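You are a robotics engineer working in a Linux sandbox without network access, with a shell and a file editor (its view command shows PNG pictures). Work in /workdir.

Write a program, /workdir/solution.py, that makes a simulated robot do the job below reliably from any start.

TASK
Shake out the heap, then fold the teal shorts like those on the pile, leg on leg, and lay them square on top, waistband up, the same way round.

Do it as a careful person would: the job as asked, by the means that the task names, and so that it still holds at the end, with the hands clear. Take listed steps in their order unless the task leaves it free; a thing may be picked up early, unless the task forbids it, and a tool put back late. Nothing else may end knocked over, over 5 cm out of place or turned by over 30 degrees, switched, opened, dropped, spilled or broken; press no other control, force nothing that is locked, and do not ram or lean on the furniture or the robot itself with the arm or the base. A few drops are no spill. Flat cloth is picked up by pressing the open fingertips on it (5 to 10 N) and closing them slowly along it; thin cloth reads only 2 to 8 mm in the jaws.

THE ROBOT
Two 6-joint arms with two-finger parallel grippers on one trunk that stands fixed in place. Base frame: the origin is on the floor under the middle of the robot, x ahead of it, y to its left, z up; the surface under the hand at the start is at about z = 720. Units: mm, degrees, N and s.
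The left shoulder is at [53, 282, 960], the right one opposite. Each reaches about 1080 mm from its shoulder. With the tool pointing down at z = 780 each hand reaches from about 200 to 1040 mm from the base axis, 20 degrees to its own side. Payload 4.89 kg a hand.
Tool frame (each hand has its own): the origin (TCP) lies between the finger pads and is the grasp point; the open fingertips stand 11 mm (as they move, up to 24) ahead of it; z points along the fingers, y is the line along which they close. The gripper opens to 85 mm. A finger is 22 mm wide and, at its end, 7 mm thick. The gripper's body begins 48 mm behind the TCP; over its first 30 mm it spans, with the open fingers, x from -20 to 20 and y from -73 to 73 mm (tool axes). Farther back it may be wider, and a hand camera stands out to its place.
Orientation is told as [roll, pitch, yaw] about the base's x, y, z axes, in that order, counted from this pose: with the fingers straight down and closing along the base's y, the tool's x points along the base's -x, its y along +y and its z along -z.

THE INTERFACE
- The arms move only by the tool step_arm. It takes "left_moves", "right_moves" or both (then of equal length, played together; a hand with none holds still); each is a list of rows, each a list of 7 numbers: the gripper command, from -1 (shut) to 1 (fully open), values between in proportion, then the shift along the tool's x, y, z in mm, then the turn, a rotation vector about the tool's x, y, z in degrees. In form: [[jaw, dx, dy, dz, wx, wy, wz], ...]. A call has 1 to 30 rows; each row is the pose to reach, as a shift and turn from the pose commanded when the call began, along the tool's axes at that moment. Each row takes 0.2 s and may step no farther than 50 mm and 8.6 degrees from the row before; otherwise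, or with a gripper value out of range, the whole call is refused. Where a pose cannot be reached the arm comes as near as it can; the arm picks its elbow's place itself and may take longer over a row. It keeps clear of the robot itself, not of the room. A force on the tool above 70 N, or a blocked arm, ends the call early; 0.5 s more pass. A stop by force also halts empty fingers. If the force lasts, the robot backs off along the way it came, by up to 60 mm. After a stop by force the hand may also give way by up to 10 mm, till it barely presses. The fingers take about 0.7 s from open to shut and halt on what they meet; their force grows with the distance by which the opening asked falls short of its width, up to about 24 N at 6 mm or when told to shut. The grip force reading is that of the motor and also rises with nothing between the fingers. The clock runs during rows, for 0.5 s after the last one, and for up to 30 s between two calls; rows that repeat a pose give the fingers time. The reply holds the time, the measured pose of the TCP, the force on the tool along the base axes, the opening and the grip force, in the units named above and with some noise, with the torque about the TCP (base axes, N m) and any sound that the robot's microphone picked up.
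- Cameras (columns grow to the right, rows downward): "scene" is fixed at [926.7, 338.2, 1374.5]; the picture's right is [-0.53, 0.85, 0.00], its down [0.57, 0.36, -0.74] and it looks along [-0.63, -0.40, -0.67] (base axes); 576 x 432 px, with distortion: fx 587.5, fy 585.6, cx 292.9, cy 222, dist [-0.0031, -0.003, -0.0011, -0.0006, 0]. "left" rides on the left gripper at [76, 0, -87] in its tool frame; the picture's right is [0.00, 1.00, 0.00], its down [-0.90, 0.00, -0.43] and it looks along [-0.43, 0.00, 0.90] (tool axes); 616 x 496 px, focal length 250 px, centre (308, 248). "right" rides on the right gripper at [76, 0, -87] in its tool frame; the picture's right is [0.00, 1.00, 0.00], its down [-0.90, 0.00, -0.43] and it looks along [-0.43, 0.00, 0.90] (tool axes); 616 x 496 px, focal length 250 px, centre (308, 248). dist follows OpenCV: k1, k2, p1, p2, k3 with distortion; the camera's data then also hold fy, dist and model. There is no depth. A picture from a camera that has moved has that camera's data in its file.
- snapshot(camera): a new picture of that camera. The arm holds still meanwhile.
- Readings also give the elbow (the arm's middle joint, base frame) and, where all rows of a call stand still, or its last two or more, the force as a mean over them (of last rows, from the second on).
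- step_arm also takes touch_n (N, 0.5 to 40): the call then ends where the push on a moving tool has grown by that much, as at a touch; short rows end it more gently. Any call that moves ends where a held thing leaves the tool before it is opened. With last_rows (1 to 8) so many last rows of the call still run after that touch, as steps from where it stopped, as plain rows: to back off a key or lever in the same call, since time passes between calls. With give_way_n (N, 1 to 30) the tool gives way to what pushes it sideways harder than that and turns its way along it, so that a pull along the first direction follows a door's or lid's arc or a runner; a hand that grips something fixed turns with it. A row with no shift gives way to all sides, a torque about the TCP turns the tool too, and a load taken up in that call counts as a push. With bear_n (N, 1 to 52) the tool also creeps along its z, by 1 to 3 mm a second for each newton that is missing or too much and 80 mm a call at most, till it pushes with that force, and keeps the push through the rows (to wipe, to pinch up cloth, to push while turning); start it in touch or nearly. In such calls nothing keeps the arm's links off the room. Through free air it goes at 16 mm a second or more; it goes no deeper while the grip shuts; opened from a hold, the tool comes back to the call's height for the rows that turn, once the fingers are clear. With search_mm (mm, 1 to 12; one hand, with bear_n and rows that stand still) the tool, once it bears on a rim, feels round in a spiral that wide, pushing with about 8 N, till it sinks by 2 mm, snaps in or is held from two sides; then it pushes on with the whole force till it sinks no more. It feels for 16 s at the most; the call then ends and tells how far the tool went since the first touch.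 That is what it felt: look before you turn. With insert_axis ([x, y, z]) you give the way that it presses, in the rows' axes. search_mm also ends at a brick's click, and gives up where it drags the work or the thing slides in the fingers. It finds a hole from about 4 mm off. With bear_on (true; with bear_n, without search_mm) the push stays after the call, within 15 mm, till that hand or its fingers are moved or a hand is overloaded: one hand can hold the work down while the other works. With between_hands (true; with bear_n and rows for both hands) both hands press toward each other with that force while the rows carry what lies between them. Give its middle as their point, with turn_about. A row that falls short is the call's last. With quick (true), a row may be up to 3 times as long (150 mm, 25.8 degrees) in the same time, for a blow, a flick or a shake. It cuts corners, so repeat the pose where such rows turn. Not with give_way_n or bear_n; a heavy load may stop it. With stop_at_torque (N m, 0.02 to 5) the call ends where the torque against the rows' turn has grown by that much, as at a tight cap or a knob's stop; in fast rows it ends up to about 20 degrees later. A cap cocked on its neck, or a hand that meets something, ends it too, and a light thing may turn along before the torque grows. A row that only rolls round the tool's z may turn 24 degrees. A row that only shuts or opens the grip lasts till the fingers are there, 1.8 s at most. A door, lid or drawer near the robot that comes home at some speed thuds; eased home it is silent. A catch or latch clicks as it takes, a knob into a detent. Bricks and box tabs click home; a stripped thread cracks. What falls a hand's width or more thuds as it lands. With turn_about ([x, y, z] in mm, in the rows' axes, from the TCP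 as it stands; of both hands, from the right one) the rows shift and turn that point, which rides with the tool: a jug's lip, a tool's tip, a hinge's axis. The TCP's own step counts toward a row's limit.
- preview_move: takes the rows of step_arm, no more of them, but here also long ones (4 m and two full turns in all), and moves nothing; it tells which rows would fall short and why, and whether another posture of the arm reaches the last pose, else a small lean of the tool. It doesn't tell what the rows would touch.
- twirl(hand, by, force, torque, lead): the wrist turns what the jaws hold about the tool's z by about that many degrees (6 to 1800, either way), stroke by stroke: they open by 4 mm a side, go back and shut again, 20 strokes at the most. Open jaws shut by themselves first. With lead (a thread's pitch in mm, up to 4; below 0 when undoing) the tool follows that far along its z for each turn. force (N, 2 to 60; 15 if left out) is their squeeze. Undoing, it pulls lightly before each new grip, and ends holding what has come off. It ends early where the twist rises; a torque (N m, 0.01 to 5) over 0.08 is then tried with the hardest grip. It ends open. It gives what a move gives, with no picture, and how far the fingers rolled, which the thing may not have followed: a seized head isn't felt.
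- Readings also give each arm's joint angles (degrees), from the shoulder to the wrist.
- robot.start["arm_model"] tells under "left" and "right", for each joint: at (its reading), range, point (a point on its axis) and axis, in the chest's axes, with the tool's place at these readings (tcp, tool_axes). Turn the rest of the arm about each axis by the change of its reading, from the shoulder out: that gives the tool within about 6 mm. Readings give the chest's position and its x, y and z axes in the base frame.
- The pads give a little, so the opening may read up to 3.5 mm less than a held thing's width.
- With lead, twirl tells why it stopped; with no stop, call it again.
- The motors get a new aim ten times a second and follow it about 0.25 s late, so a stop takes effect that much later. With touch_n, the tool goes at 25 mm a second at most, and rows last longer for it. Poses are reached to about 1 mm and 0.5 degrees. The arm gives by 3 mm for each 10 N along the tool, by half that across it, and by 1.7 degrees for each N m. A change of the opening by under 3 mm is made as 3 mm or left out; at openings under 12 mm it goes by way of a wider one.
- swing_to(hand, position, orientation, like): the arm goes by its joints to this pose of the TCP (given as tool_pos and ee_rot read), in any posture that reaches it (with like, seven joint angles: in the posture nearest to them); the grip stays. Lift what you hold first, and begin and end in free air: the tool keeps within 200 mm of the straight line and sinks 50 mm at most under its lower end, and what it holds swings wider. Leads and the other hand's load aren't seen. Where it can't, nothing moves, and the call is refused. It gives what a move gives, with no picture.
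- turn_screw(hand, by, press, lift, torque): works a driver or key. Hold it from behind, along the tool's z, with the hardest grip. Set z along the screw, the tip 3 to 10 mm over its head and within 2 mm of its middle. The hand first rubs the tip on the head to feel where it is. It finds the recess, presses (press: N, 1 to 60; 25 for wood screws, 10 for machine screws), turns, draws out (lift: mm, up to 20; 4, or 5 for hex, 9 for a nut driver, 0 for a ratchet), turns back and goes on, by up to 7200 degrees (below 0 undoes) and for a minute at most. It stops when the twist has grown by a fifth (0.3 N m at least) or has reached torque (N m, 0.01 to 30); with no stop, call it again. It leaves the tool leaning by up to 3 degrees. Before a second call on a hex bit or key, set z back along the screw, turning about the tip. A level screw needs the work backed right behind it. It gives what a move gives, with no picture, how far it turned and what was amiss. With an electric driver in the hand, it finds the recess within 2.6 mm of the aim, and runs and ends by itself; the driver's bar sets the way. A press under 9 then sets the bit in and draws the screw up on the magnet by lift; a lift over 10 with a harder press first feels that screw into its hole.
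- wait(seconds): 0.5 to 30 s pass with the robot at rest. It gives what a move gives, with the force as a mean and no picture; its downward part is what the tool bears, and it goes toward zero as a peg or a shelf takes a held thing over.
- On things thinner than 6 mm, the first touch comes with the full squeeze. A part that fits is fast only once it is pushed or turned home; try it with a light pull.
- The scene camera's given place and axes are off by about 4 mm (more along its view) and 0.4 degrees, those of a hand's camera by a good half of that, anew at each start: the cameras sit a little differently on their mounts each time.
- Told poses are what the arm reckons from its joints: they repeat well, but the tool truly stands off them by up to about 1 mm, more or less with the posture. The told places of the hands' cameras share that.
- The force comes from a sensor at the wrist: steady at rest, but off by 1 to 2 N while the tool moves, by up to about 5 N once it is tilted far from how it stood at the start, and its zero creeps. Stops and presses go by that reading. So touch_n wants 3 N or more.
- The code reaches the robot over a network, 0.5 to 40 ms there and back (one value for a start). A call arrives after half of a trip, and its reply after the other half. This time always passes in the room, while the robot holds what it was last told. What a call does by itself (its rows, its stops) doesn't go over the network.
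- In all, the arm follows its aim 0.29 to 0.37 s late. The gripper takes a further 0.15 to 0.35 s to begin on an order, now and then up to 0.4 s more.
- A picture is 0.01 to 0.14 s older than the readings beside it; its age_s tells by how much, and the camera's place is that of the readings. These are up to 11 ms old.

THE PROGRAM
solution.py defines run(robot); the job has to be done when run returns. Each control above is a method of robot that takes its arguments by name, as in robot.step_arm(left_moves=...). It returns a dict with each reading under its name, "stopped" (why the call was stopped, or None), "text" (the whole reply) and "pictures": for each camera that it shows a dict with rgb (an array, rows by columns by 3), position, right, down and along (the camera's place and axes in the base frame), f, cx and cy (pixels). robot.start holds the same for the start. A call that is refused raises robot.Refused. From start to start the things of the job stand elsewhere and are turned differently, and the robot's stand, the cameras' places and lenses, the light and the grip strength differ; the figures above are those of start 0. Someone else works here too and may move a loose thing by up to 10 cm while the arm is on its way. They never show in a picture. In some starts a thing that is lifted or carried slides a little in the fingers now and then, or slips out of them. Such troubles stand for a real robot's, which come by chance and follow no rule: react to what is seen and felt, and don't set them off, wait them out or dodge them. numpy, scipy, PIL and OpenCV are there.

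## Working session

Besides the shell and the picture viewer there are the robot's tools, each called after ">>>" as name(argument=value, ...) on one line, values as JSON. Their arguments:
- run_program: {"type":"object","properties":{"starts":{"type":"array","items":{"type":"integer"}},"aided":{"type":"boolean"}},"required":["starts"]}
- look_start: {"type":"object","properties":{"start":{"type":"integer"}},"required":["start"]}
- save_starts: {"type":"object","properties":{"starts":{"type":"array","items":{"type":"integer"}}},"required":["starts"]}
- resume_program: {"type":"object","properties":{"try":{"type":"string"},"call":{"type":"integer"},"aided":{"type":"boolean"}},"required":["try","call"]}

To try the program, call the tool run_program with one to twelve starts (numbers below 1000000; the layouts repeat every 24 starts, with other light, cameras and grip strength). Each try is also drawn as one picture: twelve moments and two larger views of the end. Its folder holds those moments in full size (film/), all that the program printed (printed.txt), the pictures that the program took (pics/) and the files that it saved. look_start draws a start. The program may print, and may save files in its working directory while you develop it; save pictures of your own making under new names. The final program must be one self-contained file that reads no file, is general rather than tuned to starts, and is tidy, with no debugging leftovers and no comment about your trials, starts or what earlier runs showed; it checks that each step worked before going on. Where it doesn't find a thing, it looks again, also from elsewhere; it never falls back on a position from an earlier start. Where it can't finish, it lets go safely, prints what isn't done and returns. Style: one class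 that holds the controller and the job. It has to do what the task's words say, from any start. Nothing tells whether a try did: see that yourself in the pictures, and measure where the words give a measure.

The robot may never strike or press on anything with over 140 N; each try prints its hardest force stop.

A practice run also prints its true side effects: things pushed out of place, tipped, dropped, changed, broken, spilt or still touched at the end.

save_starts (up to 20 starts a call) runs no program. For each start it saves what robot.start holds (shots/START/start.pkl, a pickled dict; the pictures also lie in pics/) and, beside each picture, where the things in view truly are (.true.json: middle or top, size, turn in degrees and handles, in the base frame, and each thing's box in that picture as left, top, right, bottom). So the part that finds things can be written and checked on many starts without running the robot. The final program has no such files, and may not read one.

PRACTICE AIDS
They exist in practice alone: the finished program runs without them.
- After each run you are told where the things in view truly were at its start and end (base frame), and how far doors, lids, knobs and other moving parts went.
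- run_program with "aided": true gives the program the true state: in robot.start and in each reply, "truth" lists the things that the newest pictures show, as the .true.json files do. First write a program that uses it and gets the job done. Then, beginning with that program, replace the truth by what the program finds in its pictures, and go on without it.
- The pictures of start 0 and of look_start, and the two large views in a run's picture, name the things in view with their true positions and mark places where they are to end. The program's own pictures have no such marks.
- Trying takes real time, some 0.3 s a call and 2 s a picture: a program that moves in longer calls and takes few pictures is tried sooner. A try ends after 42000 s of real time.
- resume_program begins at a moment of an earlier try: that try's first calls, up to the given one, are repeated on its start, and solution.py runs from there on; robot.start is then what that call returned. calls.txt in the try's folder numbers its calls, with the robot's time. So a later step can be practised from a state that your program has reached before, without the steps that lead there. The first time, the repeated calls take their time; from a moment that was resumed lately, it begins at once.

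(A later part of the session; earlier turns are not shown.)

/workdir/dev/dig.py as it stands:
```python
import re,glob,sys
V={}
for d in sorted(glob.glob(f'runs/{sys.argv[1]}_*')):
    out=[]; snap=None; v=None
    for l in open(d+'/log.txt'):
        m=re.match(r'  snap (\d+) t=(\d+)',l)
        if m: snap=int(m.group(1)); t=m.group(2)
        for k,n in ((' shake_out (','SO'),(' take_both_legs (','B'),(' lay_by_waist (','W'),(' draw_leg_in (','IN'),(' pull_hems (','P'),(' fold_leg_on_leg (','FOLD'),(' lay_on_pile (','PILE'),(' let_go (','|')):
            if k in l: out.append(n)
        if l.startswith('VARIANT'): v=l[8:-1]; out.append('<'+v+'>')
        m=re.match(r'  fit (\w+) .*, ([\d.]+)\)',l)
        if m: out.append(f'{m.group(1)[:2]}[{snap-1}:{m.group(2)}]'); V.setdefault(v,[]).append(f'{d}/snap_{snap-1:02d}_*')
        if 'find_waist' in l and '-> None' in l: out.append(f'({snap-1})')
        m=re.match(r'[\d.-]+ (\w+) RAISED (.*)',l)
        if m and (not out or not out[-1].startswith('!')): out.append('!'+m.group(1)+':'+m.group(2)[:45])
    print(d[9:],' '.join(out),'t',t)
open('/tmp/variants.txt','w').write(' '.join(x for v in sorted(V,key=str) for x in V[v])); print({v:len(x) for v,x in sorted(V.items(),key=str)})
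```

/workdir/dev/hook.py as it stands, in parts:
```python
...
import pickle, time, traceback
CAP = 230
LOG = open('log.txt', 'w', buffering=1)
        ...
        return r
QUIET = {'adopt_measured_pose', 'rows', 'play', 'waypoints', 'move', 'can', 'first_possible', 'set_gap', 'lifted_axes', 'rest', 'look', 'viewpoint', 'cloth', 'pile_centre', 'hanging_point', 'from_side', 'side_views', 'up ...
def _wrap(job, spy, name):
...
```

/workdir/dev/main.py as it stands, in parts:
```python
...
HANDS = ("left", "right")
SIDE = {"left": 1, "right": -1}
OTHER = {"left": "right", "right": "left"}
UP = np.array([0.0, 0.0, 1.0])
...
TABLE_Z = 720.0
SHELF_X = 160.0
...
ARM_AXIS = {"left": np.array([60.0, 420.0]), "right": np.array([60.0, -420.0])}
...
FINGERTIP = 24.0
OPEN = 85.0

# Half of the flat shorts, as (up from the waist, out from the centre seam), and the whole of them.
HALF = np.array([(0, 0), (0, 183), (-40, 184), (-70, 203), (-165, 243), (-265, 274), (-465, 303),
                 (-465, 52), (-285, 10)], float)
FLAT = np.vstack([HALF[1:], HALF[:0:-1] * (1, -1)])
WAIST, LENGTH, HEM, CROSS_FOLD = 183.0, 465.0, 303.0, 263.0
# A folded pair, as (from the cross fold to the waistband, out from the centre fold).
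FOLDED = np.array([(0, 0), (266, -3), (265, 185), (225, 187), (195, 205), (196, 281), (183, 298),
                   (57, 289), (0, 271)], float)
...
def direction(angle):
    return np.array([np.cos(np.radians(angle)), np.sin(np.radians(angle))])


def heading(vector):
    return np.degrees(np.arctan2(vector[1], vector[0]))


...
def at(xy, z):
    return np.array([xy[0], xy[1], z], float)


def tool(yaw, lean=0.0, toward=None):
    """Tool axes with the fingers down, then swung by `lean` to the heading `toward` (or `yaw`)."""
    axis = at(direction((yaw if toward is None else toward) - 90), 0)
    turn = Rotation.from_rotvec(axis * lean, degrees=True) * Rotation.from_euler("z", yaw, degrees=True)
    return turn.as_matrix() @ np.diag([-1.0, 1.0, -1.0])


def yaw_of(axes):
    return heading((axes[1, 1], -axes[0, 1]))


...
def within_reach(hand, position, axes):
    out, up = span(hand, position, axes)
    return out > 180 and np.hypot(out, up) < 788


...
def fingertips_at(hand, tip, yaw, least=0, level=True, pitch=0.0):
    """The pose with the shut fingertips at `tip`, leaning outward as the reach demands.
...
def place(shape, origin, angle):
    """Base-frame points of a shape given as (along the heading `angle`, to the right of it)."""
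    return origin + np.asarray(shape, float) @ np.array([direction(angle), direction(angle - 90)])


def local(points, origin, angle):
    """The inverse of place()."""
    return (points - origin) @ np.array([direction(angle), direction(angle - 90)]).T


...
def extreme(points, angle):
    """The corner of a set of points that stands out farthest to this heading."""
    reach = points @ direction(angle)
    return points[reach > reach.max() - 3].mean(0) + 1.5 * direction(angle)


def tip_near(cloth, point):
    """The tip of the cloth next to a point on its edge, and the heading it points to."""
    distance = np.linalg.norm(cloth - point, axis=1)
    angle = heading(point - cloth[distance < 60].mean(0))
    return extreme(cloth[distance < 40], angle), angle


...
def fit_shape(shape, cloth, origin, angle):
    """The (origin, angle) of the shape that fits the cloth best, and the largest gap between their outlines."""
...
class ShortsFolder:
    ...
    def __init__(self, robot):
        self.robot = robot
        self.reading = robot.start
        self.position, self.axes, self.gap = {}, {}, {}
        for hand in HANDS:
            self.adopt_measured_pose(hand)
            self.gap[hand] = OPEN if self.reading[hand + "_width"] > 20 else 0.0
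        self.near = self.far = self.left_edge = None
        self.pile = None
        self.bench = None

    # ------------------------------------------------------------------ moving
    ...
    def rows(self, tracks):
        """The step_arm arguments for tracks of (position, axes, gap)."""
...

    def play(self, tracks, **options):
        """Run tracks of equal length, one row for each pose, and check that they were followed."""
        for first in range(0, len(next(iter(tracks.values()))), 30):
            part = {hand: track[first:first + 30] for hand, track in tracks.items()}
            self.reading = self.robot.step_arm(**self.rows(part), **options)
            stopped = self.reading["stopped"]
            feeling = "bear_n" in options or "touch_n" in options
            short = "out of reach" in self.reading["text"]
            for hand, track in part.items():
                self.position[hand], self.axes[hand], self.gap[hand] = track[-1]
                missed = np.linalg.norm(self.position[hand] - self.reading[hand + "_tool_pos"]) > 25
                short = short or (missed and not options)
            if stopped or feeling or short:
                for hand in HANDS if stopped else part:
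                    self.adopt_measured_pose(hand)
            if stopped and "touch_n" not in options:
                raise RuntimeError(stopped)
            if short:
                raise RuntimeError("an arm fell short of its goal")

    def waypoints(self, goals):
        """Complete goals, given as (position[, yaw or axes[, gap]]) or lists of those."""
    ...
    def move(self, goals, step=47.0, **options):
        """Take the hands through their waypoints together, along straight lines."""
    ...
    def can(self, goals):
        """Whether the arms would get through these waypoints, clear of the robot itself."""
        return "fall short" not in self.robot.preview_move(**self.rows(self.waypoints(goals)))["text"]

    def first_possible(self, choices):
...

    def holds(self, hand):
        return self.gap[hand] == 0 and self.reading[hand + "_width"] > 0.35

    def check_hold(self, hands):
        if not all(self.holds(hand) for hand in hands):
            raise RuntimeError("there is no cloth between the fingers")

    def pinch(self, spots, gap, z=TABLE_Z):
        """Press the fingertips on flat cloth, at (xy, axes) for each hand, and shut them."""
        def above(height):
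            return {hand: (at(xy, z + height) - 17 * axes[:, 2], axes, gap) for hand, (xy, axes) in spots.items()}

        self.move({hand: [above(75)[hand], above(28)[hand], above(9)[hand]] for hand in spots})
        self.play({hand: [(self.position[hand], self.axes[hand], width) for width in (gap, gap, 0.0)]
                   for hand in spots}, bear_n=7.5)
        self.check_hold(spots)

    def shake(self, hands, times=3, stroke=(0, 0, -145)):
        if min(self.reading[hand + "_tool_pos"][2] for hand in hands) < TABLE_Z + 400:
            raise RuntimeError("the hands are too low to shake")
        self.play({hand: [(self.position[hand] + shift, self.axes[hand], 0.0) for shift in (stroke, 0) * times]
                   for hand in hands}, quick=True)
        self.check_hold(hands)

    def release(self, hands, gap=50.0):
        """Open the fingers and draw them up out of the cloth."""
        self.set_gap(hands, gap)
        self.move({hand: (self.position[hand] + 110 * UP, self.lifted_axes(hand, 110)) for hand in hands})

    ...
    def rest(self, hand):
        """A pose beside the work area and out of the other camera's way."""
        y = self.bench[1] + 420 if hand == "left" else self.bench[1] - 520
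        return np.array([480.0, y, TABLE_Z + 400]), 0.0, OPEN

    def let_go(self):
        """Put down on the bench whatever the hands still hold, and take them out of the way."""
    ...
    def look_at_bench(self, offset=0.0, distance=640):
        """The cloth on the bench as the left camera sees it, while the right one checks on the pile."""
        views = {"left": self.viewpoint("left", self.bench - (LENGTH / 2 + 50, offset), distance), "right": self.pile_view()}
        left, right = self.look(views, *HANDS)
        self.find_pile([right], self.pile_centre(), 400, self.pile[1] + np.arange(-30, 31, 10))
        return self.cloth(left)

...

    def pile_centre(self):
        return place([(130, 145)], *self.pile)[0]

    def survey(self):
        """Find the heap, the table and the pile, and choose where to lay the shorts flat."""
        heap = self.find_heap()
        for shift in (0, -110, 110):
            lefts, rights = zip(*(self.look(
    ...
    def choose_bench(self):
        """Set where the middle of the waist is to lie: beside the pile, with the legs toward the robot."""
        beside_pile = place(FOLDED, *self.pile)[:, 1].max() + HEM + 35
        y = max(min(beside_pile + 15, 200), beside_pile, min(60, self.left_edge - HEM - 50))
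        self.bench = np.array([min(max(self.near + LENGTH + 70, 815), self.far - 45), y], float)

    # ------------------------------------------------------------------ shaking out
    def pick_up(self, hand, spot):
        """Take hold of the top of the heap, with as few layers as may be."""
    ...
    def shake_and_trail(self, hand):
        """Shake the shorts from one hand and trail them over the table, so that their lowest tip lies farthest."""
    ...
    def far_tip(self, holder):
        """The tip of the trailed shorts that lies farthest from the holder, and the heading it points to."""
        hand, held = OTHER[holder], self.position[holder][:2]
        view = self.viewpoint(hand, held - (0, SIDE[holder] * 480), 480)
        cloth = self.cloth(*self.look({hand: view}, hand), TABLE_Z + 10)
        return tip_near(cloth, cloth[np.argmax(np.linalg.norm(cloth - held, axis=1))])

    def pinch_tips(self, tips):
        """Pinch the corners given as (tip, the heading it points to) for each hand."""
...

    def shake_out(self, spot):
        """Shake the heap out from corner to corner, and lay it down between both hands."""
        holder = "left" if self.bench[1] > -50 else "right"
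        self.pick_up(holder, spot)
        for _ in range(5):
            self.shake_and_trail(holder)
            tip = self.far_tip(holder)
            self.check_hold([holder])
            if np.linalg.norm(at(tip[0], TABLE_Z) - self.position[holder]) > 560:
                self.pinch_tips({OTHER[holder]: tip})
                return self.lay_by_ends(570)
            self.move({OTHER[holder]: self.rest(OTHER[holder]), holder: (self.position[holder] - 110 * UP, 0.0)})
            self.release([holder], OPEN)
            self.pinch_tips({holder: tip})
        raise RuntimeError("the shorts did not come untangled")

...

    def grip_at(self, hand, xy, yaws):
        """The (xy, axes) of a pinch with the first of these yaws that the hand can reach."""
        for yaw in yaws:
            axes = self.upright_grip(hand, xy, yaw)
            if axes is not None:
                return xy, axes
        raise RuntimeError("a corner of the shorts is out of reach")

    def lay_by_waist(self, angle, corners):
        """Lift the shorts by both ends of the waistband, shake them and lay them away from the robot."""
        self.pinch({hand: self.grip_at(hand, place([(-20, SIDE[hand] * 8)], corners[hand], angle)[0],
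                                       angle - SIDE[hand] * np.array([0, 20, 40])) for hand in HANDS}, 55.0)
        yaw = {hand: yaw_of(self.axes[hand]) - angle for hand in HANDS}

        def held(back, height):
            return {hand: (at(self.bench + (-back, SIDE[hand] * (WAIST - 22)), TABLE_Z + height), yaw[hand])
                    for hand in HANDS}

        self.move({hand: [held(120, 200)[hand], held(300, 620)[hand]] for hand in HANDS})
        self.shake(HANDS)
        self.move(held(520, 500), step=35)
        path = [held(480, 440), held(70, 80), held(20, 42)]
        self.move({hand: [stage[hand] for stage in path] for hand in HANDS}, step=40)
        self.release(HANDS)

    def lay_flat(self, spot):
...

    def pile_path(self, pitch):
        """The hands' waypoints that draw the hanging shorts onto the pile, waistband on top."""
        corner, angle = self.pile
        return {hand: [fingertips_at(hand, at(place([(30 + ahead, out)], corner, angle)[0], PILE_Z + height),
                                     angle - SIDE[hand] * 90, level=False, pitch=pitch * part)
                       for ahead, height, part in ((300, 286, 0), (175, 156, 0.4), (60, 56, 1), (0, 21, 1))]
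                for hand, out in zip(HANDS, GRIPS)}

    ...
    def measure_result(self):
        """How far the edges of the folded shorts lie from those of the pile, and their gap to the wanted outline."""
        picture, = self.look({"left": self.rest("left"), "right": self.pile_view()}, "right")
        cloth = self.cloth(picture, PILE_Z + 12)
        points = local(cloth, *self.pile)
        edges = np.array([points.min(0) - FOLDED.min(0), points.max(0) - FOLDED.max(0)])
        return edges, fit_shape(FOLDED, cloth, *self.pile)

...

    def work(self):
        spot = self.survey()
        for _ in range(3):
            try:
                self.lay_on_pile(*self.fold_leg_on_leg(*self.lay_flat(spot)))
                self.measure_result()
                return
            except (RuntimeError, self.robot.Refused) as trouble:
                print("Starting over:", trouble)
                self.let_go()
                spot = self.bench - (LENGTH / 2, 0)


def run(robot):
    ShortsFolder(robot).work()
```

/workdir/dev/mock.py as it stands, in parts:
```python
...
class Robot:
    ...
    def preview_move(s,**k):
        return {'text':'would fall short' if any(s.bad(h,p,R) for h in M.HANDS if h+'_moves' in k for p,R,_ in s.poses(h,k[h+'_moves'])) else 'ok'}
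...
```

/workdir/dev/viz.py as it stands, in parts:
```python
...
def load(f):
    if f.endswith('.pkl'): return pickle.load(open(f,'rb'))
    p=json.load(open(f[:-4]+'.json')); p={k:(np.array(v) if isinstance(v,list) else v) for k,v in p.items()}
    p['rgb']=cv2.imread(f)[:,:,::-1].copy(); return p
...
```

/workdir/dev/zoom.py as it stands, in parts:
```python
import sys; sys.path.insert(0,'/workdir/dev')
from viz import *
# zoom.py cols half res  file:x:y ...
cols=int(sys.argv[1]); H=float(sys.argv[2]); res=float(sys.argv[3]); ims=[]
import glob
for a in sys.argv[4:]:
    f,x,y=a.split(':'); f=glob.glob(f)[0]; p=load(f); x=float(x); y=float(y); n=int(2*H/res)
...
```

```bash
cd /workdir; grep -n "def lay_by_ends" -A16 dev/main_v1.py | head -40; python3 - <<'EOF'
import sys,glob; sys.path.insert(0,'dev')
from viz import *
ims=[]
for d,le in (('018_start12',227),('018_start7',483),('020_start4',526),('020_start6',585)):
    row=[]
    for f in ('snap_01_survey_left.pkl','snap_03_survey_left.pkl'):
        p=load(f'runs/{d}/{f}'); row.append(cv2.resize(p['rgb'][:,:,::-1],None,fx=.6,fy=.6)); print(d,p['position'].round())
    ims.append(np.vstack(row))
cv2.imwrite('pics/m.png',np.hstack(ims))
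EOF
```

```text
018_start12 [ 538.  103. 1341.]
018_start12 [ 650.  226. 1339.]
018_start7 [ 539.  336. 1340.]
018_start7 [ 679.  446. 1340.]
020_start4 [ 539.  407. 1341.]
020_start4 [ 678.  516. 1341.]
020_start6 [ 539.  429. 1341.]
020_start6 [ 679.  539. 1341.]
```

View /workdir/pics/m.png

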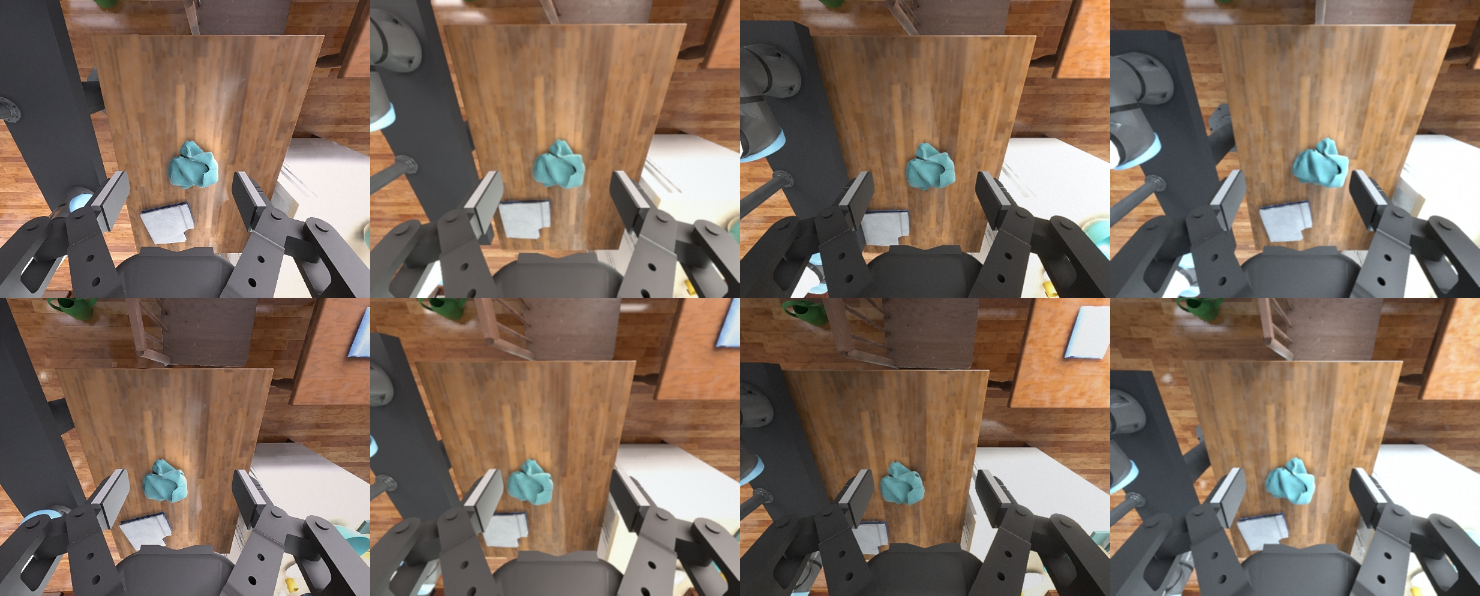

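```bash
cd /workdir; grep -n "100, 0, -105" -B12 -A14 dev/main_v1.py dev/x1.py runs/017_start2/solution.py | cut -c1-190 | head -80
```

```text
(no output)
```

```bash
cd /workdir; grep -l "105" runs/01[5-9]*/solution.py dev/*.py | head -20; grep -n "def lay_by_ends" -A18 runs/017_start2/solution.py | cut -c1-190; grep -n "105" -B6 -A10 runs/017_start2/solution.py | cut -c1-190 | head -50
```

```text
runs/015_start36/solution.py
runs/015_start42/solution.py
runs/015_start43/solution.py
runs/015_start46/solution.py
runs/016_start36/solution.py
runs/016_start37/solution.py
runs/016_start42/solution.py
runs/016_start43/solution.py
runs/016_start45/solution.py
runs/016_start46/solution.py
runs/018_start0/solution.py
runs/018_start12/solution.py
runs/018_start18/solution.py
runs/018_start2/solution.py
runs/018_start22/solution.py
runs/018_start4/solution.py
runs/018_start6/solution.py
runs/018_start7/solution.py
dev/base.py
dev/e1.py
```

```bash
cd /workdir; grep -n "\-105" -B10 -A10 runs/018_start2/solution.py | cut -c1-190 | head -50
```

```text
562-        raise RuntimeError("the shorts did not come untangled")
563-
564-    def lay_by_ends(self, width):
565-        """Shake the shorts between both hands, slack and then spread, and draw them toward the robot."""
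566-        def held(x, height, apart=width):
567-            return {hand: (at((x, self.bench[1] + SIDE[hand] * apart / 2), TABLE_Z + height), 0.0) for hand in HANDS}
568-
569-        end = max(self.near + 45, 350)
570-        self.move({hand: [(self.position[hand] + 100 * UP, yaw_of(self.axes[hand])), held(end + 180, 740, 300)[hand]]
571-                   for hand in HANDS})
572:        self.shake(HANDS, 3, (100, 0, -105))
573-        self.move(held(end + 280, 600))
574-        self.shake(HANDS)
575-        path = [held(end + 520, 480), held(end + 70, 80), held(end, 45)]
576-        self.move({hand: [stage[hand] for stage in path] for hand in HANDS})
577-        self.release(HANDS)
578-
579-    def take_both_legs(self, cloth):
580-        """Lay the shorts down anew by both legs. If one end was the waist, the other leg lies beyond that end."""
581-        corners = {hand: extreme(cloth, SIDE[hand] * 115) for hand in HANDS}
582-        far = extreme(cloth, 0)
```

```bash
cd /workdir; python3 - <<'EOF'
s=open('dev/main.py').read()
def rep(a,b,n=1):
    global s
    assert s.count(a)==n,(a,s.count(a)); s=s.replace(a,b)
def between(a,b,new):
    global s
    i=s.index(a); j=s.index(b,i); s=s[:i]+new+s[j:]
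rep('''OPEN = 85.0
''','''OPEN = 85.0
# Outer corners of a hand's body, camera and wrist in its tool frame.
HAND_BODY = np.array([(x, side * y, z) for side in (1, -1)
                      for x, y, z in ((22, 75, -48), (-22, 75, -48), (100, 25, -87), (60, 60, -200), (-60, 60, -200))])
# Furniture beside the table stands up to about this level.
FURNITURE_Z = TABLE_Z + 215.0
''')
rep('''    angle = heading(point - cloth[distance < 60].mean(0))
    return extreme(cloth[distance < 40], angle), angle''','''    distance -= distance.min()
    angle = heading(point - cloth[distance < 60].mean(0))
    return extreme(cloth[distance < 40], angle), angle''')
rep('''        self.near = self.far = self.left_edge = None
        self.pile = None
        self.bench = None
''','''        self.near, self.far, self.left_edge = SHELF_X, np.inf, np.inf
        self.pile = None
        self.bench = None
        self.steps = []
''')
rep('''    def play(self, tracks, **options):
        """Run tracks of equal length, one row for each pose, and check that they were followed."""
''','''    def clear(self, position, axes):
        """Whether a hand in this pose keeps off the table and off what stands beside it."""
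        body = position + HAND_BODY @ axes.T
        low = np.vstack([body[body[:, 2] < FURNITURE_Z], position + FINGERTIP * axes[:, 2]])
        inside = low[:, 0].max() < self.far - 10 and low[:, 1].max() < self.left_edge + 25
        return body[:, 2].min() > TABLE_Z + 12 and (inside or low[:, 2].min() > FURNITURE_Z)

    def play(self, tracks, **options):
        """Run tracks of equal length, one row for each pose, and check that they were followed."""
        if not all(self.clear(position, axes) for track in tracks.values() for position, axes, _ in track):
            raise RuntimeError("a hand would come too near to the furniture")
''')
rep('''        """Whether the arms would get through these waypoints, clear of the robot itself."""
        return "fall short" not in self.robot.preview_move(**self.rows(self.waypoints(goals)))["text"]
''','''        """Whether the arms would get through these waypoints, clear of the room and of the robot itself."""
        paths = self.waypoints(goals)
        return (all(self.clear(position, axes) for path in paths.values() for position, axes, _ in path)
                and "fall short" not in self.robot.preview_move(**self.rows(paths))["text"])
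''')
rep('''    def holds(self, hand):
        return self.gap[hand] == 0 and self.reading[hand + "_width"] > 0.35

    def check_hold(self, hands):
        if not all(self.holds(hand) for hand in hands):
''','''    def holds(self, hand, least=0.35):
        return self.gap[hand] == 0 and self.reading[hand + "_width"] > least

    def check_hold(self, hands, least=0.35):
        if not all(self.holds(hand, least) for hand in hands):
''')
between('    def pinch(self, spots, gap','    def shake(self','''    def grip_at(self, hand, xy, yaws):
        """The (xy, axes) of a pinch with the first of these yaws that can be reached with level fingertips."""
        for yaw in yaws:
            for lean in sorted(range(-36, 37, 3), key=abs):
                axes = tool(yaw, lean)
                low, high = (at(xy, TABLE_Z + height) - 17 * axes[:, 2] for height in (5, 75))
                if within_reach(hand, low, axes) and within_reach(hand, high, axes) and self.clear(low, axes):
                    return xy, axes
        raise RuntimeError("a corner of the shorts is out of reach")

    def pinch(self, spots, gap, z=TABLE_Z):
        """Press the fingertips on flat cloth, at (xy, axes) for each hand, and shut them."""
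        def above(height):
            return {hand: (at(xy, z + height) - 17 * axes[:, 2], axes, gap) for hand, (xy, axes) in spots.items()}

        if z == TABLE_Z and any(self.gap_to_pile(xy) < gap / 2 for xy, _ in spots.values()):
            raise RuntimeError("a corner of the shorts lies at the pile")
        self.move({hand: [above(75)[hand], above(28)[hand], above(9)[hand]] for hand in spots})
        self.play({hand: [(self.position[hand], self.axes[hand], width) for width in (gap, gap, 0.0)]
                   for hand in spots}, bear_n=7.5)
        if not all(self.holds(hand, 1.3) for hand in spots):
            self.release(list(spots), gap)
            raise RuntimeError("the fingers did not catch the cloth")

''')
rep('''    def pile_centre(self):
        return place([(130, 145)], *self.pile)[0]
''','''    def pile_centre(self):
        return place([(130, 145)], *self.pile)[0]

    def gap_to_pile(self, xy):
        """How far a point lies outside the pile's outline; below zero within it."""
        return -cv2.pointPolygonTest(place(FOLDED, *self.pile).astype(np.float32), tuple(map(float, xy)), True)
''')
rep('''        self.bench = np.array([min(max(self.near + LENGTH + 70, 815), self.far - 45), y], float)
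''','''        in_reach = ARM_AXIS["right"][0] + np.sqrt(max(1000 ** 2 - (y - WAIST + 20 - ARM_AXIS["right"][1]) ** 2, 0))
        x = max(min(max(self.near + LENGTH + 50, 850), in_reach), self.near + LENGTH + 20)
        self.bench = np.array([min(x, self.far - 85), y], float)
''')
between('    def shake_out(self, spot)','    def pile_path(self','''    def shake_out(self, spot=None, cloth=None):
        """Shake the shorts out from corner to corner, beginning at the heap's top or at an end of the cloth."""
        holder = "left" if self.bench[1] > -50 else "right"
        if cloth is None:
            self.pick_up(holder, spot)
        else:
            self.move({OTHER[holder]: self.rest(OTHER[holder])})
            self.pinch_tips({holder: tip_near(cloth, extreme(cloth, -SIDE[holder] * 120))})
        for _ in range(5):
            self.shake_and_trail(holder)
            tip = self.far_tip(holder)
            self.check_hold([holder])
            if np.linalg.norm(at(tip[0], TABLE_Z) - self.position[holder]) > 560:
                try:
                    self.pinch_tips({OTHER[holder]: tip})
                except RuntimeError:
                    self.check_hold([holder])
                    continue
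                return self.lay_by_ends(570, slack=True)
            self.move({OTHER[holder]: self.rest(OTHER[holder]), holder: (self.position[holder] - 110 * UP, 0.0)})
            self.release([holder], OPEN)
            self.pinch_tips({holder: tip})
        raise RuntimeError("the shorts did not come untangled")

    def carry(self, stages, yaw=0.0, step=47.0):
        """Move both hands along the bench, through stages of (x, way apart, fingertip height)."""
        self.move({hand: [fingertips_at(hand, at((x, self.bench[1] + SIDE[hand] * apart / 2), TABLE_Z + height),
                                        -SIDE[hand] * yaw, level=False) for x, apart, height in stages]
                   for hand in HANDS}, step=step)
        self.check_hold(HANDS)

    def lay_by_ends(self, width, slack=False):
        """Shake the shorts between both hands and draw them toward the robot, waist last."""
        end = max(self.near + 45, 320)
        start = min(end + 560, self.bench[0] + 100, self.far - 60)
        self.move({hand: (self.position[hand] + 100 * UP, yaw_of(self.axes[hand])) for hand in HANDS})
        if slack:
            self.carry([(end + 180, 300, 716)])
            self.shake(HANDS, 3, (100, 0, -105))
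        self.carry([(end + 260, width if slack else width - 120, 600)])
        self.shake(HANDS)
        self.carry([(start - 150, width, 530), (start, width, 450), (start - 360, width, 80), (end, width, 22)])
        self.release(HANDS)

    @staticmethod
    def ends(cloth):
        """The corners of the cloth that lie nearest to the robot on either side."""
        return {hand: extreme(cloth, SIDE[hand] * 125) for hand in HANDS}

    def legs_apart(self, cloth):
        """Whether the shorts lie with both legs toward the robot, the crotch between them."""
        left, right = self.ends(cloth).values()
        up, across = local(cloth, (left + right) / 2, heading(left - right) - 90).T
        seam = up[abs(across) < 25]
        return len(seam) > 0 and seam.min() > 70 and np.ptp(seam) > 220

    def lies_across(self, cloth):
        """Whether the shorts lie spread between a leg's corner and the opposite end of the waist."""
        left, right = self.ends(cloth).values()
        return np.linalg.norm(left - right) > 540 and np.ptp(cloth[:, 0]) > 360

    def take_both_legs(self, cloth):
        """Lay the shorts down anew by both legs. If one end was the waist, the other leg lies beyond that end."""
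        corners, across = self.ends(cloth), not self.legs_apart(cloth)
        if across:
            far = extreme(cloth, 0)
            corners[min(HANDS, key=lambda hand: np.linalg.norm(corners[hand] - far))] = far
        self.pinch_tips({hand: tip_near(cloth, corner) for hand, corner in corners.items()})
        self.lay_by_ends(min(np.linalg.norm(corners["left"] - corners["right"]), 570), across)

    # ------------------------------------------------------------------ laying flat

    @staticmethod
    def find_waist(cloth):
        """The heading from the legs to the waist and the waist's two ends, if it lies open on the far side."""
        angle = 0.0
        for _ in range(3):
            left, right = extreme(cloth, angle + 40), extreme(cloth, angle - 40)
            angle = heading(left - right) - 90
        up, across = local(cloth, (left + right) / 2, angle).T
        band = (up > -45) & (up < -10) & (abs(across) < WAIST - 15)
        beyond = (up > 15) | ((up > -35) & (abs(across) > WAIST + 22))
        fits = abs(np.linalg.norm(left - right) - 2 * WAIST) < 35 and abs(angle) < 50
        if fits and band.sum() * 4 > 0.9 * 35 * 2 * (WAIST - 15) and beyond.sum() * 4 < 400:
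            return angle, {"left": left, "right": right}

    def lay_by_waist(self, angle, corners):
        """Lift the shorts by both ends of the waistband, shake them and draw them away from the robot."""
        self.pinch({hand: self.grip_at(hand, place([(-9, SIDE[hand] * 17)], corners[hand], angle)[0],
                                       angle - SIDE[hand] * np.array([90, 70, 50])) for hand in HANDS}, 50.0)
        width = np.linalg.norm(corners["left"] - corners["right"]) - 36
        x = (corners["left"][0] + corners["right"][0]) / 2
        start = max(self.bench[0] - LENGTH - 200, SHELF_X + 45)
        self.carry([(x - 70, width, 200), (self.bench[0] - 300, width, 590)], 90)
        self.shake(HANDS, 2)
        self.carry([(start, width, 480)], 90, 35)
        self.carry([(start + 40, width, 400), (start + 370, width, 90), (self.bench[0] - 9, width, 20)], 90, 40)
        self.release(HANDS)

    # ------------------------------------------------------------------ folding

    @staticmethod
    def fold_path(hand, source, target, angle, down, skew=0, lean=0, swing=0):
        """The spot to pinch and the arc that take a corner of the left side onto its mate.

        `down` is 1 at the waist and -1 at the hem. The hand is turned by `skew`; it leans outward by
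        `lean` at first and by `swing` more on the way, so that one arm passes under the other.
        """
        along, inside = 25 - skew * 0.2, 8 + skew * 0.1
        turn = -down * skew
        start = place([(-down * along, inside)], source, angle)[0]
        end = place([(-down * along, -inside)], target, angle)[0] + 14 * direction(angle + 90 - turn)
        path = []
        for phase in np.linspace(0, np.pi, 10):
            height = 18 + 0.27 * np.linalg.norm(end - start) * np.sin(phase)
            tip = at(start + (end - start) * (1 - np.cos(phase)) / 2, TABLE_Z + height)
            least = lean * (1 if down > 0 else 1 - phase / np.pi) + swing * np.sin(phase)
            path.append(fingertips_at(hand, tip, angle + turn * np.cos(phase), int(least), level=phase == 0))
        return start, path

    def plan_fold(self, cloth, angle):
        """For each hand the spot to pinch and the path to follow, or None where the arms can't do it."""
        waist = extreme(cloth, angle + 40), extreme(cloth, angle - 40), angle, 1
        hem = extreme(cloth, angle + 140), extreme(cloth, angle - 140), angle, -1
        for style in ((0, 0, 30), (30, 15, 30), (0, 0, 45), (55, 25, 25), (0, 0, 0)):
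            for far_hand in HANDS:
                plan = {far_hand: self.fold_path(far_hand, *waist, lean=24),
                        OTHER[far_hand]: self.fold_path(OTHER[far_hand], *hem, *style)}
                upright = all(path[0][1][2, 2] < -np.cos(np.radians(34)) for _, path in plan.values())
                if upright and self.can({hand: self.entry(hand, path[0]) + path for hand, (_, path) in plan.items()}):
                    return plan

    def entry(self, hand, pose):
        """The way to a pinch on the left side; the right hand comes in low, from its own side."""
        position, axes = pose
        first = position + 80 * UP if hand == "left" else at((position[0], self.bench[1] - 400), TABLE_Z + 180)
        return [(first, axes, 55.0), (position + 55 * UP, axes, 55.0)]

    def draw_leg_in(self, cloth, angle):
        """Swing the left leg toward the right one by its inner corner, to bring its outer corner within reach."""
        outer = extreme(cloth, angle + 140)
        leg = cloth[np.linalg.norm(cloth - outer, axis=1) < HEM]
        spot = place([(22, -8)], extreme(leg, angle - 140), angle)[0]
        pull = np.clip(np.linalg.norm(outer - ARM_AXIS["right"]) - 960, 60, 220)
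        self.move({"right": self.rest("right")})
        self.pinch({"left": self.grip_at("left", spot, [angle])}, 45.0)
        path = [(at(spot + part * pull * direction(angle - 90), TABLE_Z + 55), angle) for part in (0, 1)]
        self.move({"left": path}, step=30)
        self.release(["left"])

    def fold_leg_on_leg(self, cloth, angle):
        """Fold the left half onto the right one."""
        plan = self.plan_fold(cloth, angle)
        if plan is None:
            self.draw_leg_in(cloth, angle)
            plan = self.plan_fold(self.look_at_bench(), angle)
        if plan is None:
            raise RuntimeError("the arms can't reach the left side of the shorts")
        self.move({hand: self.entry(hand, path[0]) for hand, (_, path) in plan.items()})
        self.pinch({hand: (spot, path[0][1]) for hand, (spot, path) in plan.items()}, 55.0)
        self.move({hand: path[1:] for hand, (_, path) in plan.items()})
        self.check_hold(HANDS)
        self.release(HANDS)

''')
between('    def work(self)','def run(robot)','''    def choose_step(self):
        """Look how the shorts lie; returns the name of the step that brings them further, and its arguments."""
        last = self.steps[-1]
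        cloth = self.look_at_bench(HEM / 2, 520) if last == "fold_leg_on_leg" else self.look_at_bench()
        laid_at = self.bench
        self.choose_bench()
        if last in ("fold_leg_on_leg", "lay_on_pile"):
            origin, angle, gap = fit_shape(HALF, cloth, laid_at, 0.0)
            if gap < 30:
                return "lay_on_pile", origin, angle
        if last in ("lay_by_waist", "fold_leg_on_leg"):
            _, angle, gap = fit_shape(FLAT, cloth, laid_at, 0.0)
            if gap < 30:
                return "fold_leg_on_leg", cloth, angle
        since_shaken = self.steps[::-1].index("shake_out")
        if self.legs_apart(cloth) and since_shaken < 5:
            waist = self.find_waist(cloth) if last != "lay_by_waist" else None
            if waist:
                return "lay_by_waist", *waist
            if self.steps[-2:] != ["take_both_legs"] * 2:
                return "take_both_legs", cloth
        elif last == "shake_out" and self.lies_across(cloth):
            return "take_both_legs", cloth
        if np.ptp(cloth[:, 1]) > 450 and self.steps[-3:] != ["shake_out"] * 3:
            return "shake_out", None, cloth
        return "shake_out", cloth.mean(0)

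    def work(self):
        step = "shake_out", self.survey()
        for _ in range(24):
            try:
                name, *arguments = step or self.choose_step()
                self.steps.append(name)
                getattr(self, name)(*arguments)
                if name == "lay_on_pile":
                    self.measure_result()
                    return
            except (RuntimeError, self.robot.Refused) as trouble:
                print("Trying again:", trouble)
                self.let_go()
            step = None


''')
open('dev/main.py','w').write(s)
h=open('dev/hook.py').read()
h=h.replace("'carry', 'find_pile'}","'carry', 'find_pile', 'clear', 'gap_to_pile', 'ends', 'legs_apart', 'lies_across', 'choose_step'}").replace("CAP = 230","CAP = 330")
open('dev/hook.py','w').write(h)
EOF
cat dev/main.py dev/hook.py > solution.py; python3 dev/mock.py 2>&1 | cut -c1-330
```

```text
0 done 138 62 [850. 273.]
1 done 129 55 [876. 110.]
2 done 129 55 [850. 145.]
3 done 138 62 [850. 319.]
4 done 130 55 [830.  78.]
5 done 129 55 [826. 110.]
6 done 129 55 [850. 173.]
7 done 128 55 [850.  79.]
8 done 129 55 [830. 102.]
9 done 129 55 [850. 106.]
10 done 140 62 [850. 262.]
11 done 129 55 [850. 150.]
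12 done 130 55 [ 850. -114.]
13 done 129 55 [850.  60.]
14 done 129 55 [850. 197.]
15 done 129 55 [850. 114.]
16 done 130 55 [850. 151.]
17 done 129 55 [850. 138.]
18 done 139 62 [792. 424.]
19 done 129 55 [818. 202.]
20 done 129 55 [822. 203.]
21 done 129 55 [850. 229.]
22 done 129 55 [944. 143.]
23 done 129 55 [850. 200.]
```

```bash
cd /workdir; sed -i 's/^CAP = 330/CAP = 300/' dev/hook.py; cat dev/main.py dev/hook.py > solution.py
```

```text
(no output)
```

>>> run_program(starts=[0,2,3,4,7,9,12,14,16,18,21,22], aided=true)

```text
start 0: the program ran to its end; ended at 284 s after 125 calls; force stops 1, the hardest at 88 N; side effects: none; picture: runs/022_start0/film.png
truly, at the start (base frame, mm): teal shorts middle [591.0, 151.0, 752.0], its own corners (two of the hem, then the upper outer ends) [[582.0, 199.0, 721.0], [483.0, 148.0, 721.0], [512.0, 36.0, 725.0], [648.0, 69.0, 723.0]], the middle of its top edge [529.0, 97.0, 721.0], 18% lying open; folded grey shorts middle [417.0, -249.0, 744.0], turned -74.0 degrees; folded blue shorts middle [404.0, -245.0, 728.0], turned -75.0 degrees
truly, at the end (base frame, mm): teal shorts middle [394.0, -232.0, 765.0], its own corners (two of the hem, then the upper outer ends) [[505.0, -370.0, 754.0], [435.0, -330.0, 754.0], [558.0, -206.0, 782.0], [542.0, -232.0, 758.0]], the middle of its top edge [509.0, -63.0, 766.0], 30% lying open; folded grey shorts middle [417.0, -249.0, 744.0], turned -74.0 degrees; folded blue shorts middle [404.0, -245.0, 728.0], turned -75.0 degrees
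Trying again: stopped in row 3 (left hand): the force on the tool passed its limit at 88 N (the readings are from after the stop); the commanded pose is now the measured one

start 2: the program ran to its end; ended at 300 s after 127 calls; force stops 0; side effects: none; picture: runs/022_start2/film.png
truly, at the start (base frame, mm): teal shorts middle [632.0, 52.0, 752.0], its own corners (two of the hem, then the upper outer ends) [[652.0, 97.0, 721.0], [541.0, 110.0, 721.0], [502.0, 1.0, 725.0], [633.0, -48.0, 723.0]], the middle of its top edge [550.0, 43.0, 721.0], 18% lying open; folded grey shorts middle [473.0, -381.0, 744.0], turned -81.0 degrees; folded blue shorts middle [464.0, -381.0, 728.0], turned -82.0 degrees
truly, at the end (base frame, mm): teal shorts middle [456.0, -360.0, 763.0], its own corners (two of the hem, then the upper outer ends) [[572.0, -491.0, 762.0], [541.0, -503.0, 754.0], [597.0, -377.0, 791.0], [601.0, -350.0, 754.0]], the middle of its top edge [582.0, -221.0, 767.0], 31% lying open; folded grey shorts middle [473.0, -381.0, 744.0], turned -81.0 degrees; folded blue shorts middle [464.0, -381.0, 728.0], turned -82.0 degrees
EXC time cap

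start 3: the program ran to its end; ended at 301 s after 123 calls; force stops 0; side effects: none; picture: runs/022_start3/film.png
truly, at the start (base frame, mm): teal shorts middle [543.0, 215.0, 752.0], its own corners (two of the hem, then the upper outer ends) [[573.0, 254.0, 721.0], [469.0, 294.0, 721.0], [405.0, 197.0, 725.0], [520.0, 118.0, 723.0]], the middle of its top edge [462.0, 226.0, 721.0], 18% lying open; folded grey shorts middle [409.0, -184.0, 744.0], turned -85.0 degrees; folded blue shorts middle [400.0, -186.0, 728.0], turned -86.0 degrees
truly, at the end (base frame, mm): teal shorts middle [618.0, 325.0, 742.0], its own corners (two of the hem, then the upper outer ends) [[511.0, 219.0, 740.0], [489.0, 423.0, 723.0], [668.0, 497.0, 721.0], [722.0, 195.0, 759.0]], the middle of its top edge [708.0, 342.0, 736.0], 26% lying open; folded grey shorts middle [409.0, -184.0, 744.0], turned -85.0 degrees; folded blue shorts middle [400.0, -186.0, 728.0], turned -86.0 degrees
Trying again: an arm fell short of its goal
While letting go: stopped in row 2 (left hand): the arm was blocked (arm near the other arm); the commanded pose is now the measured one
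Trying again: an arm fell short of its goal
While letting go: an arm fell short of its goal
EXC time cap

start 4: the program ran to its end; ended at 301 s after 132 calls; force stops 0; side effects: wj shorts is still touched; picture: runs/022_start4/film.png
truly, at the start (base frame, mm): teal shorts middle [577.0, 4.0, 752.0], its own corners (two of the hem, then the upper outer ends) [[582.0, 53.0, 721.0], [473.0, 32.0, 721.0], [469.0, -84.0, 725.0], [608.0, -91.0, 723.0]], the middle of its top edge [502.0, -30.0, 721.0], 18% lying open; folded grey shorts middle [309.0, -432.0, 744.0], turned -89.0 degrees; folded blue shorts middle [298.0, -438.0, 728.0], turned -90.0 degrees
truly, at the end (base frame, mm): teal shorts middle [643.0, -116.0, 1127.0], its own corners (two of the hem, then the upper outer ends) [[627.0, -109.0, 1546.0], [613.0, -134.0, 843.0], [676.0, -32.0, 880.0], [529.0, -129.0, 1087.0]], the middle of its top edge [587.0, -121.0, 982.0], 12% lying open; folded grey shorts middle [309.0, -432.0, 744.0], turned -89.0 degrees; folded blue shorts middle [298.0, -438.0, 728.0], turned -90.0 degrees
Trying again: an arm fell short of its goal
While letting go: an arm fell short of its goal
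EXC time cap

start 7: the program ran to its end; ended at 301 s after 132 calls; force stops 0; side effects: wj shorts is still touched; picture: runs/022_start7/film.png
truly, at the start (base frame, mm): teal shorts middle [567.0, -66.0, 752.0], its own corners (two of the hem, then the upper outer ends) [[585.0, -20.0, 721.0], [474.0, -10.0, 721.0], [438.0, -120.0, 725.0], [570.0, -166.0, 723.0]], the middle of its top edge [485.0, -77.0, 721.0], 18% lying open; folded grey shorts middle [373.0, -434.0, 744.0], turned -88.0 degrees; folded blue shorts middle [363.0, -438.0, 728.0], turned -89.0 degrees
truly, at the end (base frame, mm): teal shorts middle [709.0, 107.0, 796.0], its own corners (two of the hem, then the upper outer ends) [[764.0, -164.0, 834.0], [694.0, 358.0, 981.0], [793.0, 159.0, 721.0], [644.0, -85.0, 721.0]], the middle of its top edge [738.0, 37.0, 721.0], 34% lying open
Trying again: an arm fell short of its goal
While letting go: stopped in row 1 (left hand): the arm was blocked (arm near the other arm); the commanded pose is now the measured one
Trying again: an arm fell short of its goal
EXC time cap

start 9: the program ran to its end; ended at 203 s after 86 calls; force stops 0; side effects: none; picture: runs/022_start9/film.png
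truly, at the start (base frame, mm): teal shorts middle [534.0, -93.0, 752.0], its own corners (two of the hem, then the upper outer ends) [[554.0, -47.0, 721.0], [443.0, -34.0, 721.0], [404.0, -143.0, 725.0], [535.0, -192.0, 723.0]], the middle of its top edge [452.0, -102.0, 721.0], 18% lying open; folded grey shorts middle [417.0, -421.0, 744.0], turned -101.0 degrees; folded blue shorts middle [409.0, -416.0, 728.0], turned -102.0 degrees
truly, at the end (base frame, mm): teal shorts middle [413.0, -401.0, 765.0], its own corners (two of the hem, then the upper outer ends) [[427.0, -500.0, 753.0], [431.0, -558.0, 764.0], [539.0, -498.0, 749.0], [544.0, -446.0, 793.0]], the middle of its top edge [590.0, -320.0, 772.0], 28% lying open; folded grey shorts middle [417.0, -421.0, 744.0], turned -101.0 degrees; folded blue shorts middle [409.0, -416.0, 728.0], turned -102.0 degrees

start 12: the program ran to its end; ended at 301 s after 123 calls; force stops 0; side effects: wj shorts is still touched; picture: runs/022_start12/film.png
truly, at the start (base frame, mm): teal shorts middle [595.0, -290.0, 752.0], its own corners (two of the hem, then the upper outer ends) [[603.0, -241.0, 721.0], [493.0, -254.0, 721.0], [480.0, -369.0, 725.0], [619.0, -387.0, 723.0]], the middle of its top edge [517.0, -318.0, 721.0], 18% lying open; folded grey shorts middle [463.0, -694.0, 744.0], turned -75.0 degrees; folded blue shorts middle [452.0, -691.0, 728.0], turned -76.0 degrees
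truly, at the end (base frame, mm): teal shorts middle [720.0, -356.0, 742.0], its own corners (two of the hem, then the upper outer ends) [[694.0, -194.0, 741.0], [709.0, -335.0, 721.0], [784.0, -222.0, 735.0], [675.0, -244.0, 732.0]], the middle of its top edge [647.0, -342.0, 722.0], 23% lying open
Trying again: a hand would come too near to the furniture
EXC time cap

start 14: the program ran to its end; ended at 301 s after 119 calls; force stops 0; side effects: wj shorts is still touched; picture: runs/022_start14/film.png
truly, at the start (base frame, mm): teal shorts middle [665.0, 143.0, 752.0], its own corners (two of the hem, then the upper outer ends) [[682.0, 190.0, 721.0], [570.0, 195.0, 721.0], [539.0, 84.0, 725.0], [673.0, 43.0, 723.0]], the middle of its top edge [584.0, 128.0, 721.0], 18% lying open; folded grey shorts middle [447.0, -318.0, 744.0], turned -86.0 degrees; folded blue shorts middle [437.0, -321.0, 728.0], turned -87.0 degrees
truly, at the end (base frame, mm): teal shorts middle [517.0, 191.0, 728.0], its own corners (two of the hem, then the upper outer ends) [[328.0, 498.0, 732.0], [287.0, -86.0, 739.0], [682.0, 56.0, 721.0], [718.0, 348.0, 721.0]], the middle of its top edge [641.0, 185.0, 721.0], 69% lying open; folded blue shorts middle [437.0, -321.0, 728.0], turned -87.0 degrees; folded grey shorts middle [447.0, -318.0, 744.0], turned -86.0 degrees
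EXC time cap

start 16: the program ran to its end; ended at 201 s after 86 calls; force stops 0; side effects: none; picture: runs/022_start16/film.png
truly, at the start (base frame, mm): teal shorts middle [685.0, 86.0, 752.0], its own corners (two of the hem, then the upper outer ends) [[681.0, 136.0, 721.0], [577.0, 94.0, 721.0], [595.0, -20.0, 725.0], [733.0, -1.0, 723.0]], the middle of its top edge [617.0, 39.0, 721.0], 19% lying open; folded grey shorts middle [439.0, -367.0, 744.0], turned -85.0 degrees; folded blue shorts middle [429.0, -369.0, 728.0], turned -86.0 degrees
truly, at the end (base frame, mm): teal shorts middle [430.0, -348.0, 764.0], its own corners (two of the hem, then the upper outer ends) [[467.0, -476.0, 756.0], [525.0, -480.0, 763.0], [592.0, -368.0, 752.0], [593.0, -382.0, 769.0]], the middle of its top edge [566.0, -204.0, 775.0], 29% lying open; folded grey shorts middle [439.0, -367.0, 744.0], turned -85.0 degrees; folded blue shorts middle [429.0, -369.0, 728.0], turned -86.0 degrees

start 18: the program ran to its end; ended at 301 s after 126 calls; force stops 0; side effects: wj shorts is still touched; picture: runs/022_start18/film.png
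truly, at the start (base frame, mm): teal shorts middle [680.0, 356.0, 752.0], its own corners (two of the hem, then the upper outer ends) [[692.0, 404.0, 721.0], [581.0, 400.0, 721.0], [559.0, 287.0, 725.0], [696.0, 257.0, 723.0]], the middle of its top edge [600.0, 334.0, 721.0], 18% lying open; folded grey shorts middle [554.0, -70.0, 744.0], turned -92.0 degrees; folded blue shorts middle [543.0, -74.0, 728.0], turned -93.0 degrees
truly, at the end (base frame, mm): teal shorts middle [643.0, 684.0, 774.0], its own corners (two of the hem, then the upper outer ends) [[621.0, 484.0, 742.0], [642.0, 471.0, 738.0], [645.0, 727.0, 721.0], [669.0, 661.0, 755.0]], the middle of its top edge [733.0, 780.0, 845.0], 24% lying open
Trying again: stopped in row 8 (left hand): the arm was blocked (arm near the other arm); the commanded pose is now the measured one
Trying again: an arm fell short of its goal
While letting go: stopped in row 1 (left hand): the arm was blocked (arm near the other arm); the commanded pose is now the measured one
EXC time cap

start 21: the program ran to its end; ended at 282 s after 119 calls; force stops 0; side effects: none; picture: runs/022_start21/film.png
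truly, at the start (base frame, mm): teal shorts middle [644.0, 70.0, 752.0], its own corners (two of the hem, then the upper outer ends) [[642.0, 119.0, 721.0], [537.0, 83.0, 721.0], [549.0, -32.0, 725.0], [688.0, -20.0, 723.0]], the middle of its top edge [574.0, 26.0, 721.0], 18% lying open; folded grey shorts middle [470.0, -293.0, 744.0], turned -75.0 degrees; folded blue shorts middle [459.0, -289.0, 728.0], turned -76.0 degrees
truly, at the end (base frame, mm): teal shorts middle [456.0, -277.0, 763.0], its own corners (two of the hem, then the upper outer ends) [[553.0, -379.0, 754.0], [530.0, -393.0, 754.0], [605.0, -322.0, 776.0], [611.0, -286.0, 754.0]], the middle of its top edge [594.0, -158.0, 773.0], 30% lying open; folded grey shorts middle [470.0, -293.0, 744.0], turned -75.0 degrees; folded blue shorts middle [459.0, -289.0, 728.0], turned -76.0 degrees

start 22: the program ran to its end; ended at 306 s after 120 calls; force stops 0; side effects: wj shorts is still touched; picture: runs/022_start22/film.png
truly, at the start (base frame, mm): teal shorts middle [784.0, 21.0, 752.0], its own corners (two of the hem, then the upper outer ends) [[802.0, 67.0, 721.0], [691.0, 77.0, 721.0], [655.0, -32.0, 725.0], [786.0, -79.0, 723.0]], the middle of its top edge [702.0, 10.0, 721.0], 18% lying open; folded grey shorts middle [660.0, -373.0, 744.0], turned -87.0 degrees; folded blue shorts middle [650.0, -377.0, 728.0], turned -88.0 degrees
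truly, at the end (base frame, mm): teal shorts middle [827.0, 113.0, 746.0], its own corners (two of the hem, then the upper outer ends) [[898.0, -160.0, 725.0], [787.0, 432.0, 891.0], [846.0, 243.0, 727.0], [783.0, -111.0, 726.0]], the middle of its top edge [804.0, 66.0, 722.0], 41% lying open; folded grey shorts middle [660.0, -373.0, 744.0], turned -87.0 degrees; folded blue shorts middle [650.0, -377.0, 728.0], turned -88.0 degrees
EXC time cap
```

```bash
cd /workdir; python3 dev/dig.py 022
```

```text
start0 SO (8) B (10) !pinch_tips:stopped in row 3 (left hand): the force on th | SO W FL[17:12] IN FOLD HA[21:17] PILE FO[24:23] t 284
start12 SO W FL[10:69] B W FL[14:67] SO (17) !lay_by_ends:a hand would come too near to the furniture | !shake_and_trail:time cap t 290
start14 SO SO B (13) B (15) SO B (20) !pinch_tips:time cap t 297
start16 SO B W FL[12:26] FOLD HA[14:17] PILE FO[17:20] t 200
start18 SO (8) B !lay_by_waist:stopped in row 8 (left hand): the arm was blo | FL[12:344] SO !lay_by_waist:an arm fell short of its goal | FL[19:346] !shake_out:time cap t 300
start2 SO B (10) B (12) SO (15) B W FL[19:16] FOLD HA[21:18] PILE !measure_result:time cap t 293
start21 SO (8) B SO B W FL[17:16] FOLD HA[19:19] PILE FO[22:25] t 281
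start22 SO SO W FL[14:70] B (16) B W FL[20:46] !far_tip:time cap t 283
start3 SO B !lay_by_waist:an arm fell short of its goal | FL[12:381] SO !lay_by_waist:an arm fell short of its goal | FL[19:342] !pick_up:time cap t 287
start4 SO W FL[10:88] SO W FL[15:12] FOLD HA[17:13] !lay_on_pile:an arm fell short of its goal | HA[21:290] !shake:time cap t 285
start7 SO B W FL[12:13] FOLD HA[14:16] !lay_on_pile:an arm fell short of its goal | HA[18:263] !shake_and_trail:an arm fell short of its goal | !lay_by_ends:time cap t 294
start9 SO B W FL[12:23] FOLD HA[14:18] PILE FO[17:19] t 202
{None: 29}
```

```bash
cd /workdir; for s in 0 9 16 21; do grep -h "measure_result" runs/022_start$s/log.txt | cut -c1-200; done; ls runs/022_start16/film; python3 dev/zoom.py 4 220 1.15 'runs/022_start0/snap_24*:417:-249' 'runs/022_start9/snap_17*:417:-421' 'runs/022_start16/snap_17*:439:-367' 'runs/022_start21/snap_22*:470:-293' 'runs/022_start0/snap_22*:417:-249' 'runs/022_start9/snap_15*:417:-421' 'runs/022_start16/snap_15*:439:-367' 'runs/022_start21/snap_20*:470:-293'; ls runs/022_start16/*.pkl | tail -6
```

```text
279.4-284.3 measure_result () -> ([[-9, -15], [22, -4]], ([241, -134], 15, 23))
198.5-202.9 measure_result () -> ([[4, 4], [21, -2]], ([329, -249], -15, 19))
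196.0-200.6 measure_result () -> ([[-4, -4], [20, -16]], ([300, -226], 5.14, 20))
277.2-281.9 measure_result () -> ([[-3, 0], [25, -7]], ([323, -163], 7.56, 25))
00_0s.png
01_11s.png
02_35s.png
03_47s.png
04_63s.png
05_85s.png
06_98s.png
07_119s.png
08_135s.png
09_158s.png
10_188s.png
11_201s.png
runs/022_start16/snap_13__right.pkl
runs/022_start16/snap_14__left.pkl
runs/022_start16/snap_15__right.pkl
runs/022_start16/snap_16_lay_on_pile_left.pkl
runs/022_start16/snap_17_lay_on_pile_right.pkl
runs/022_start16/snap_18_measure_result_right.pkl
```

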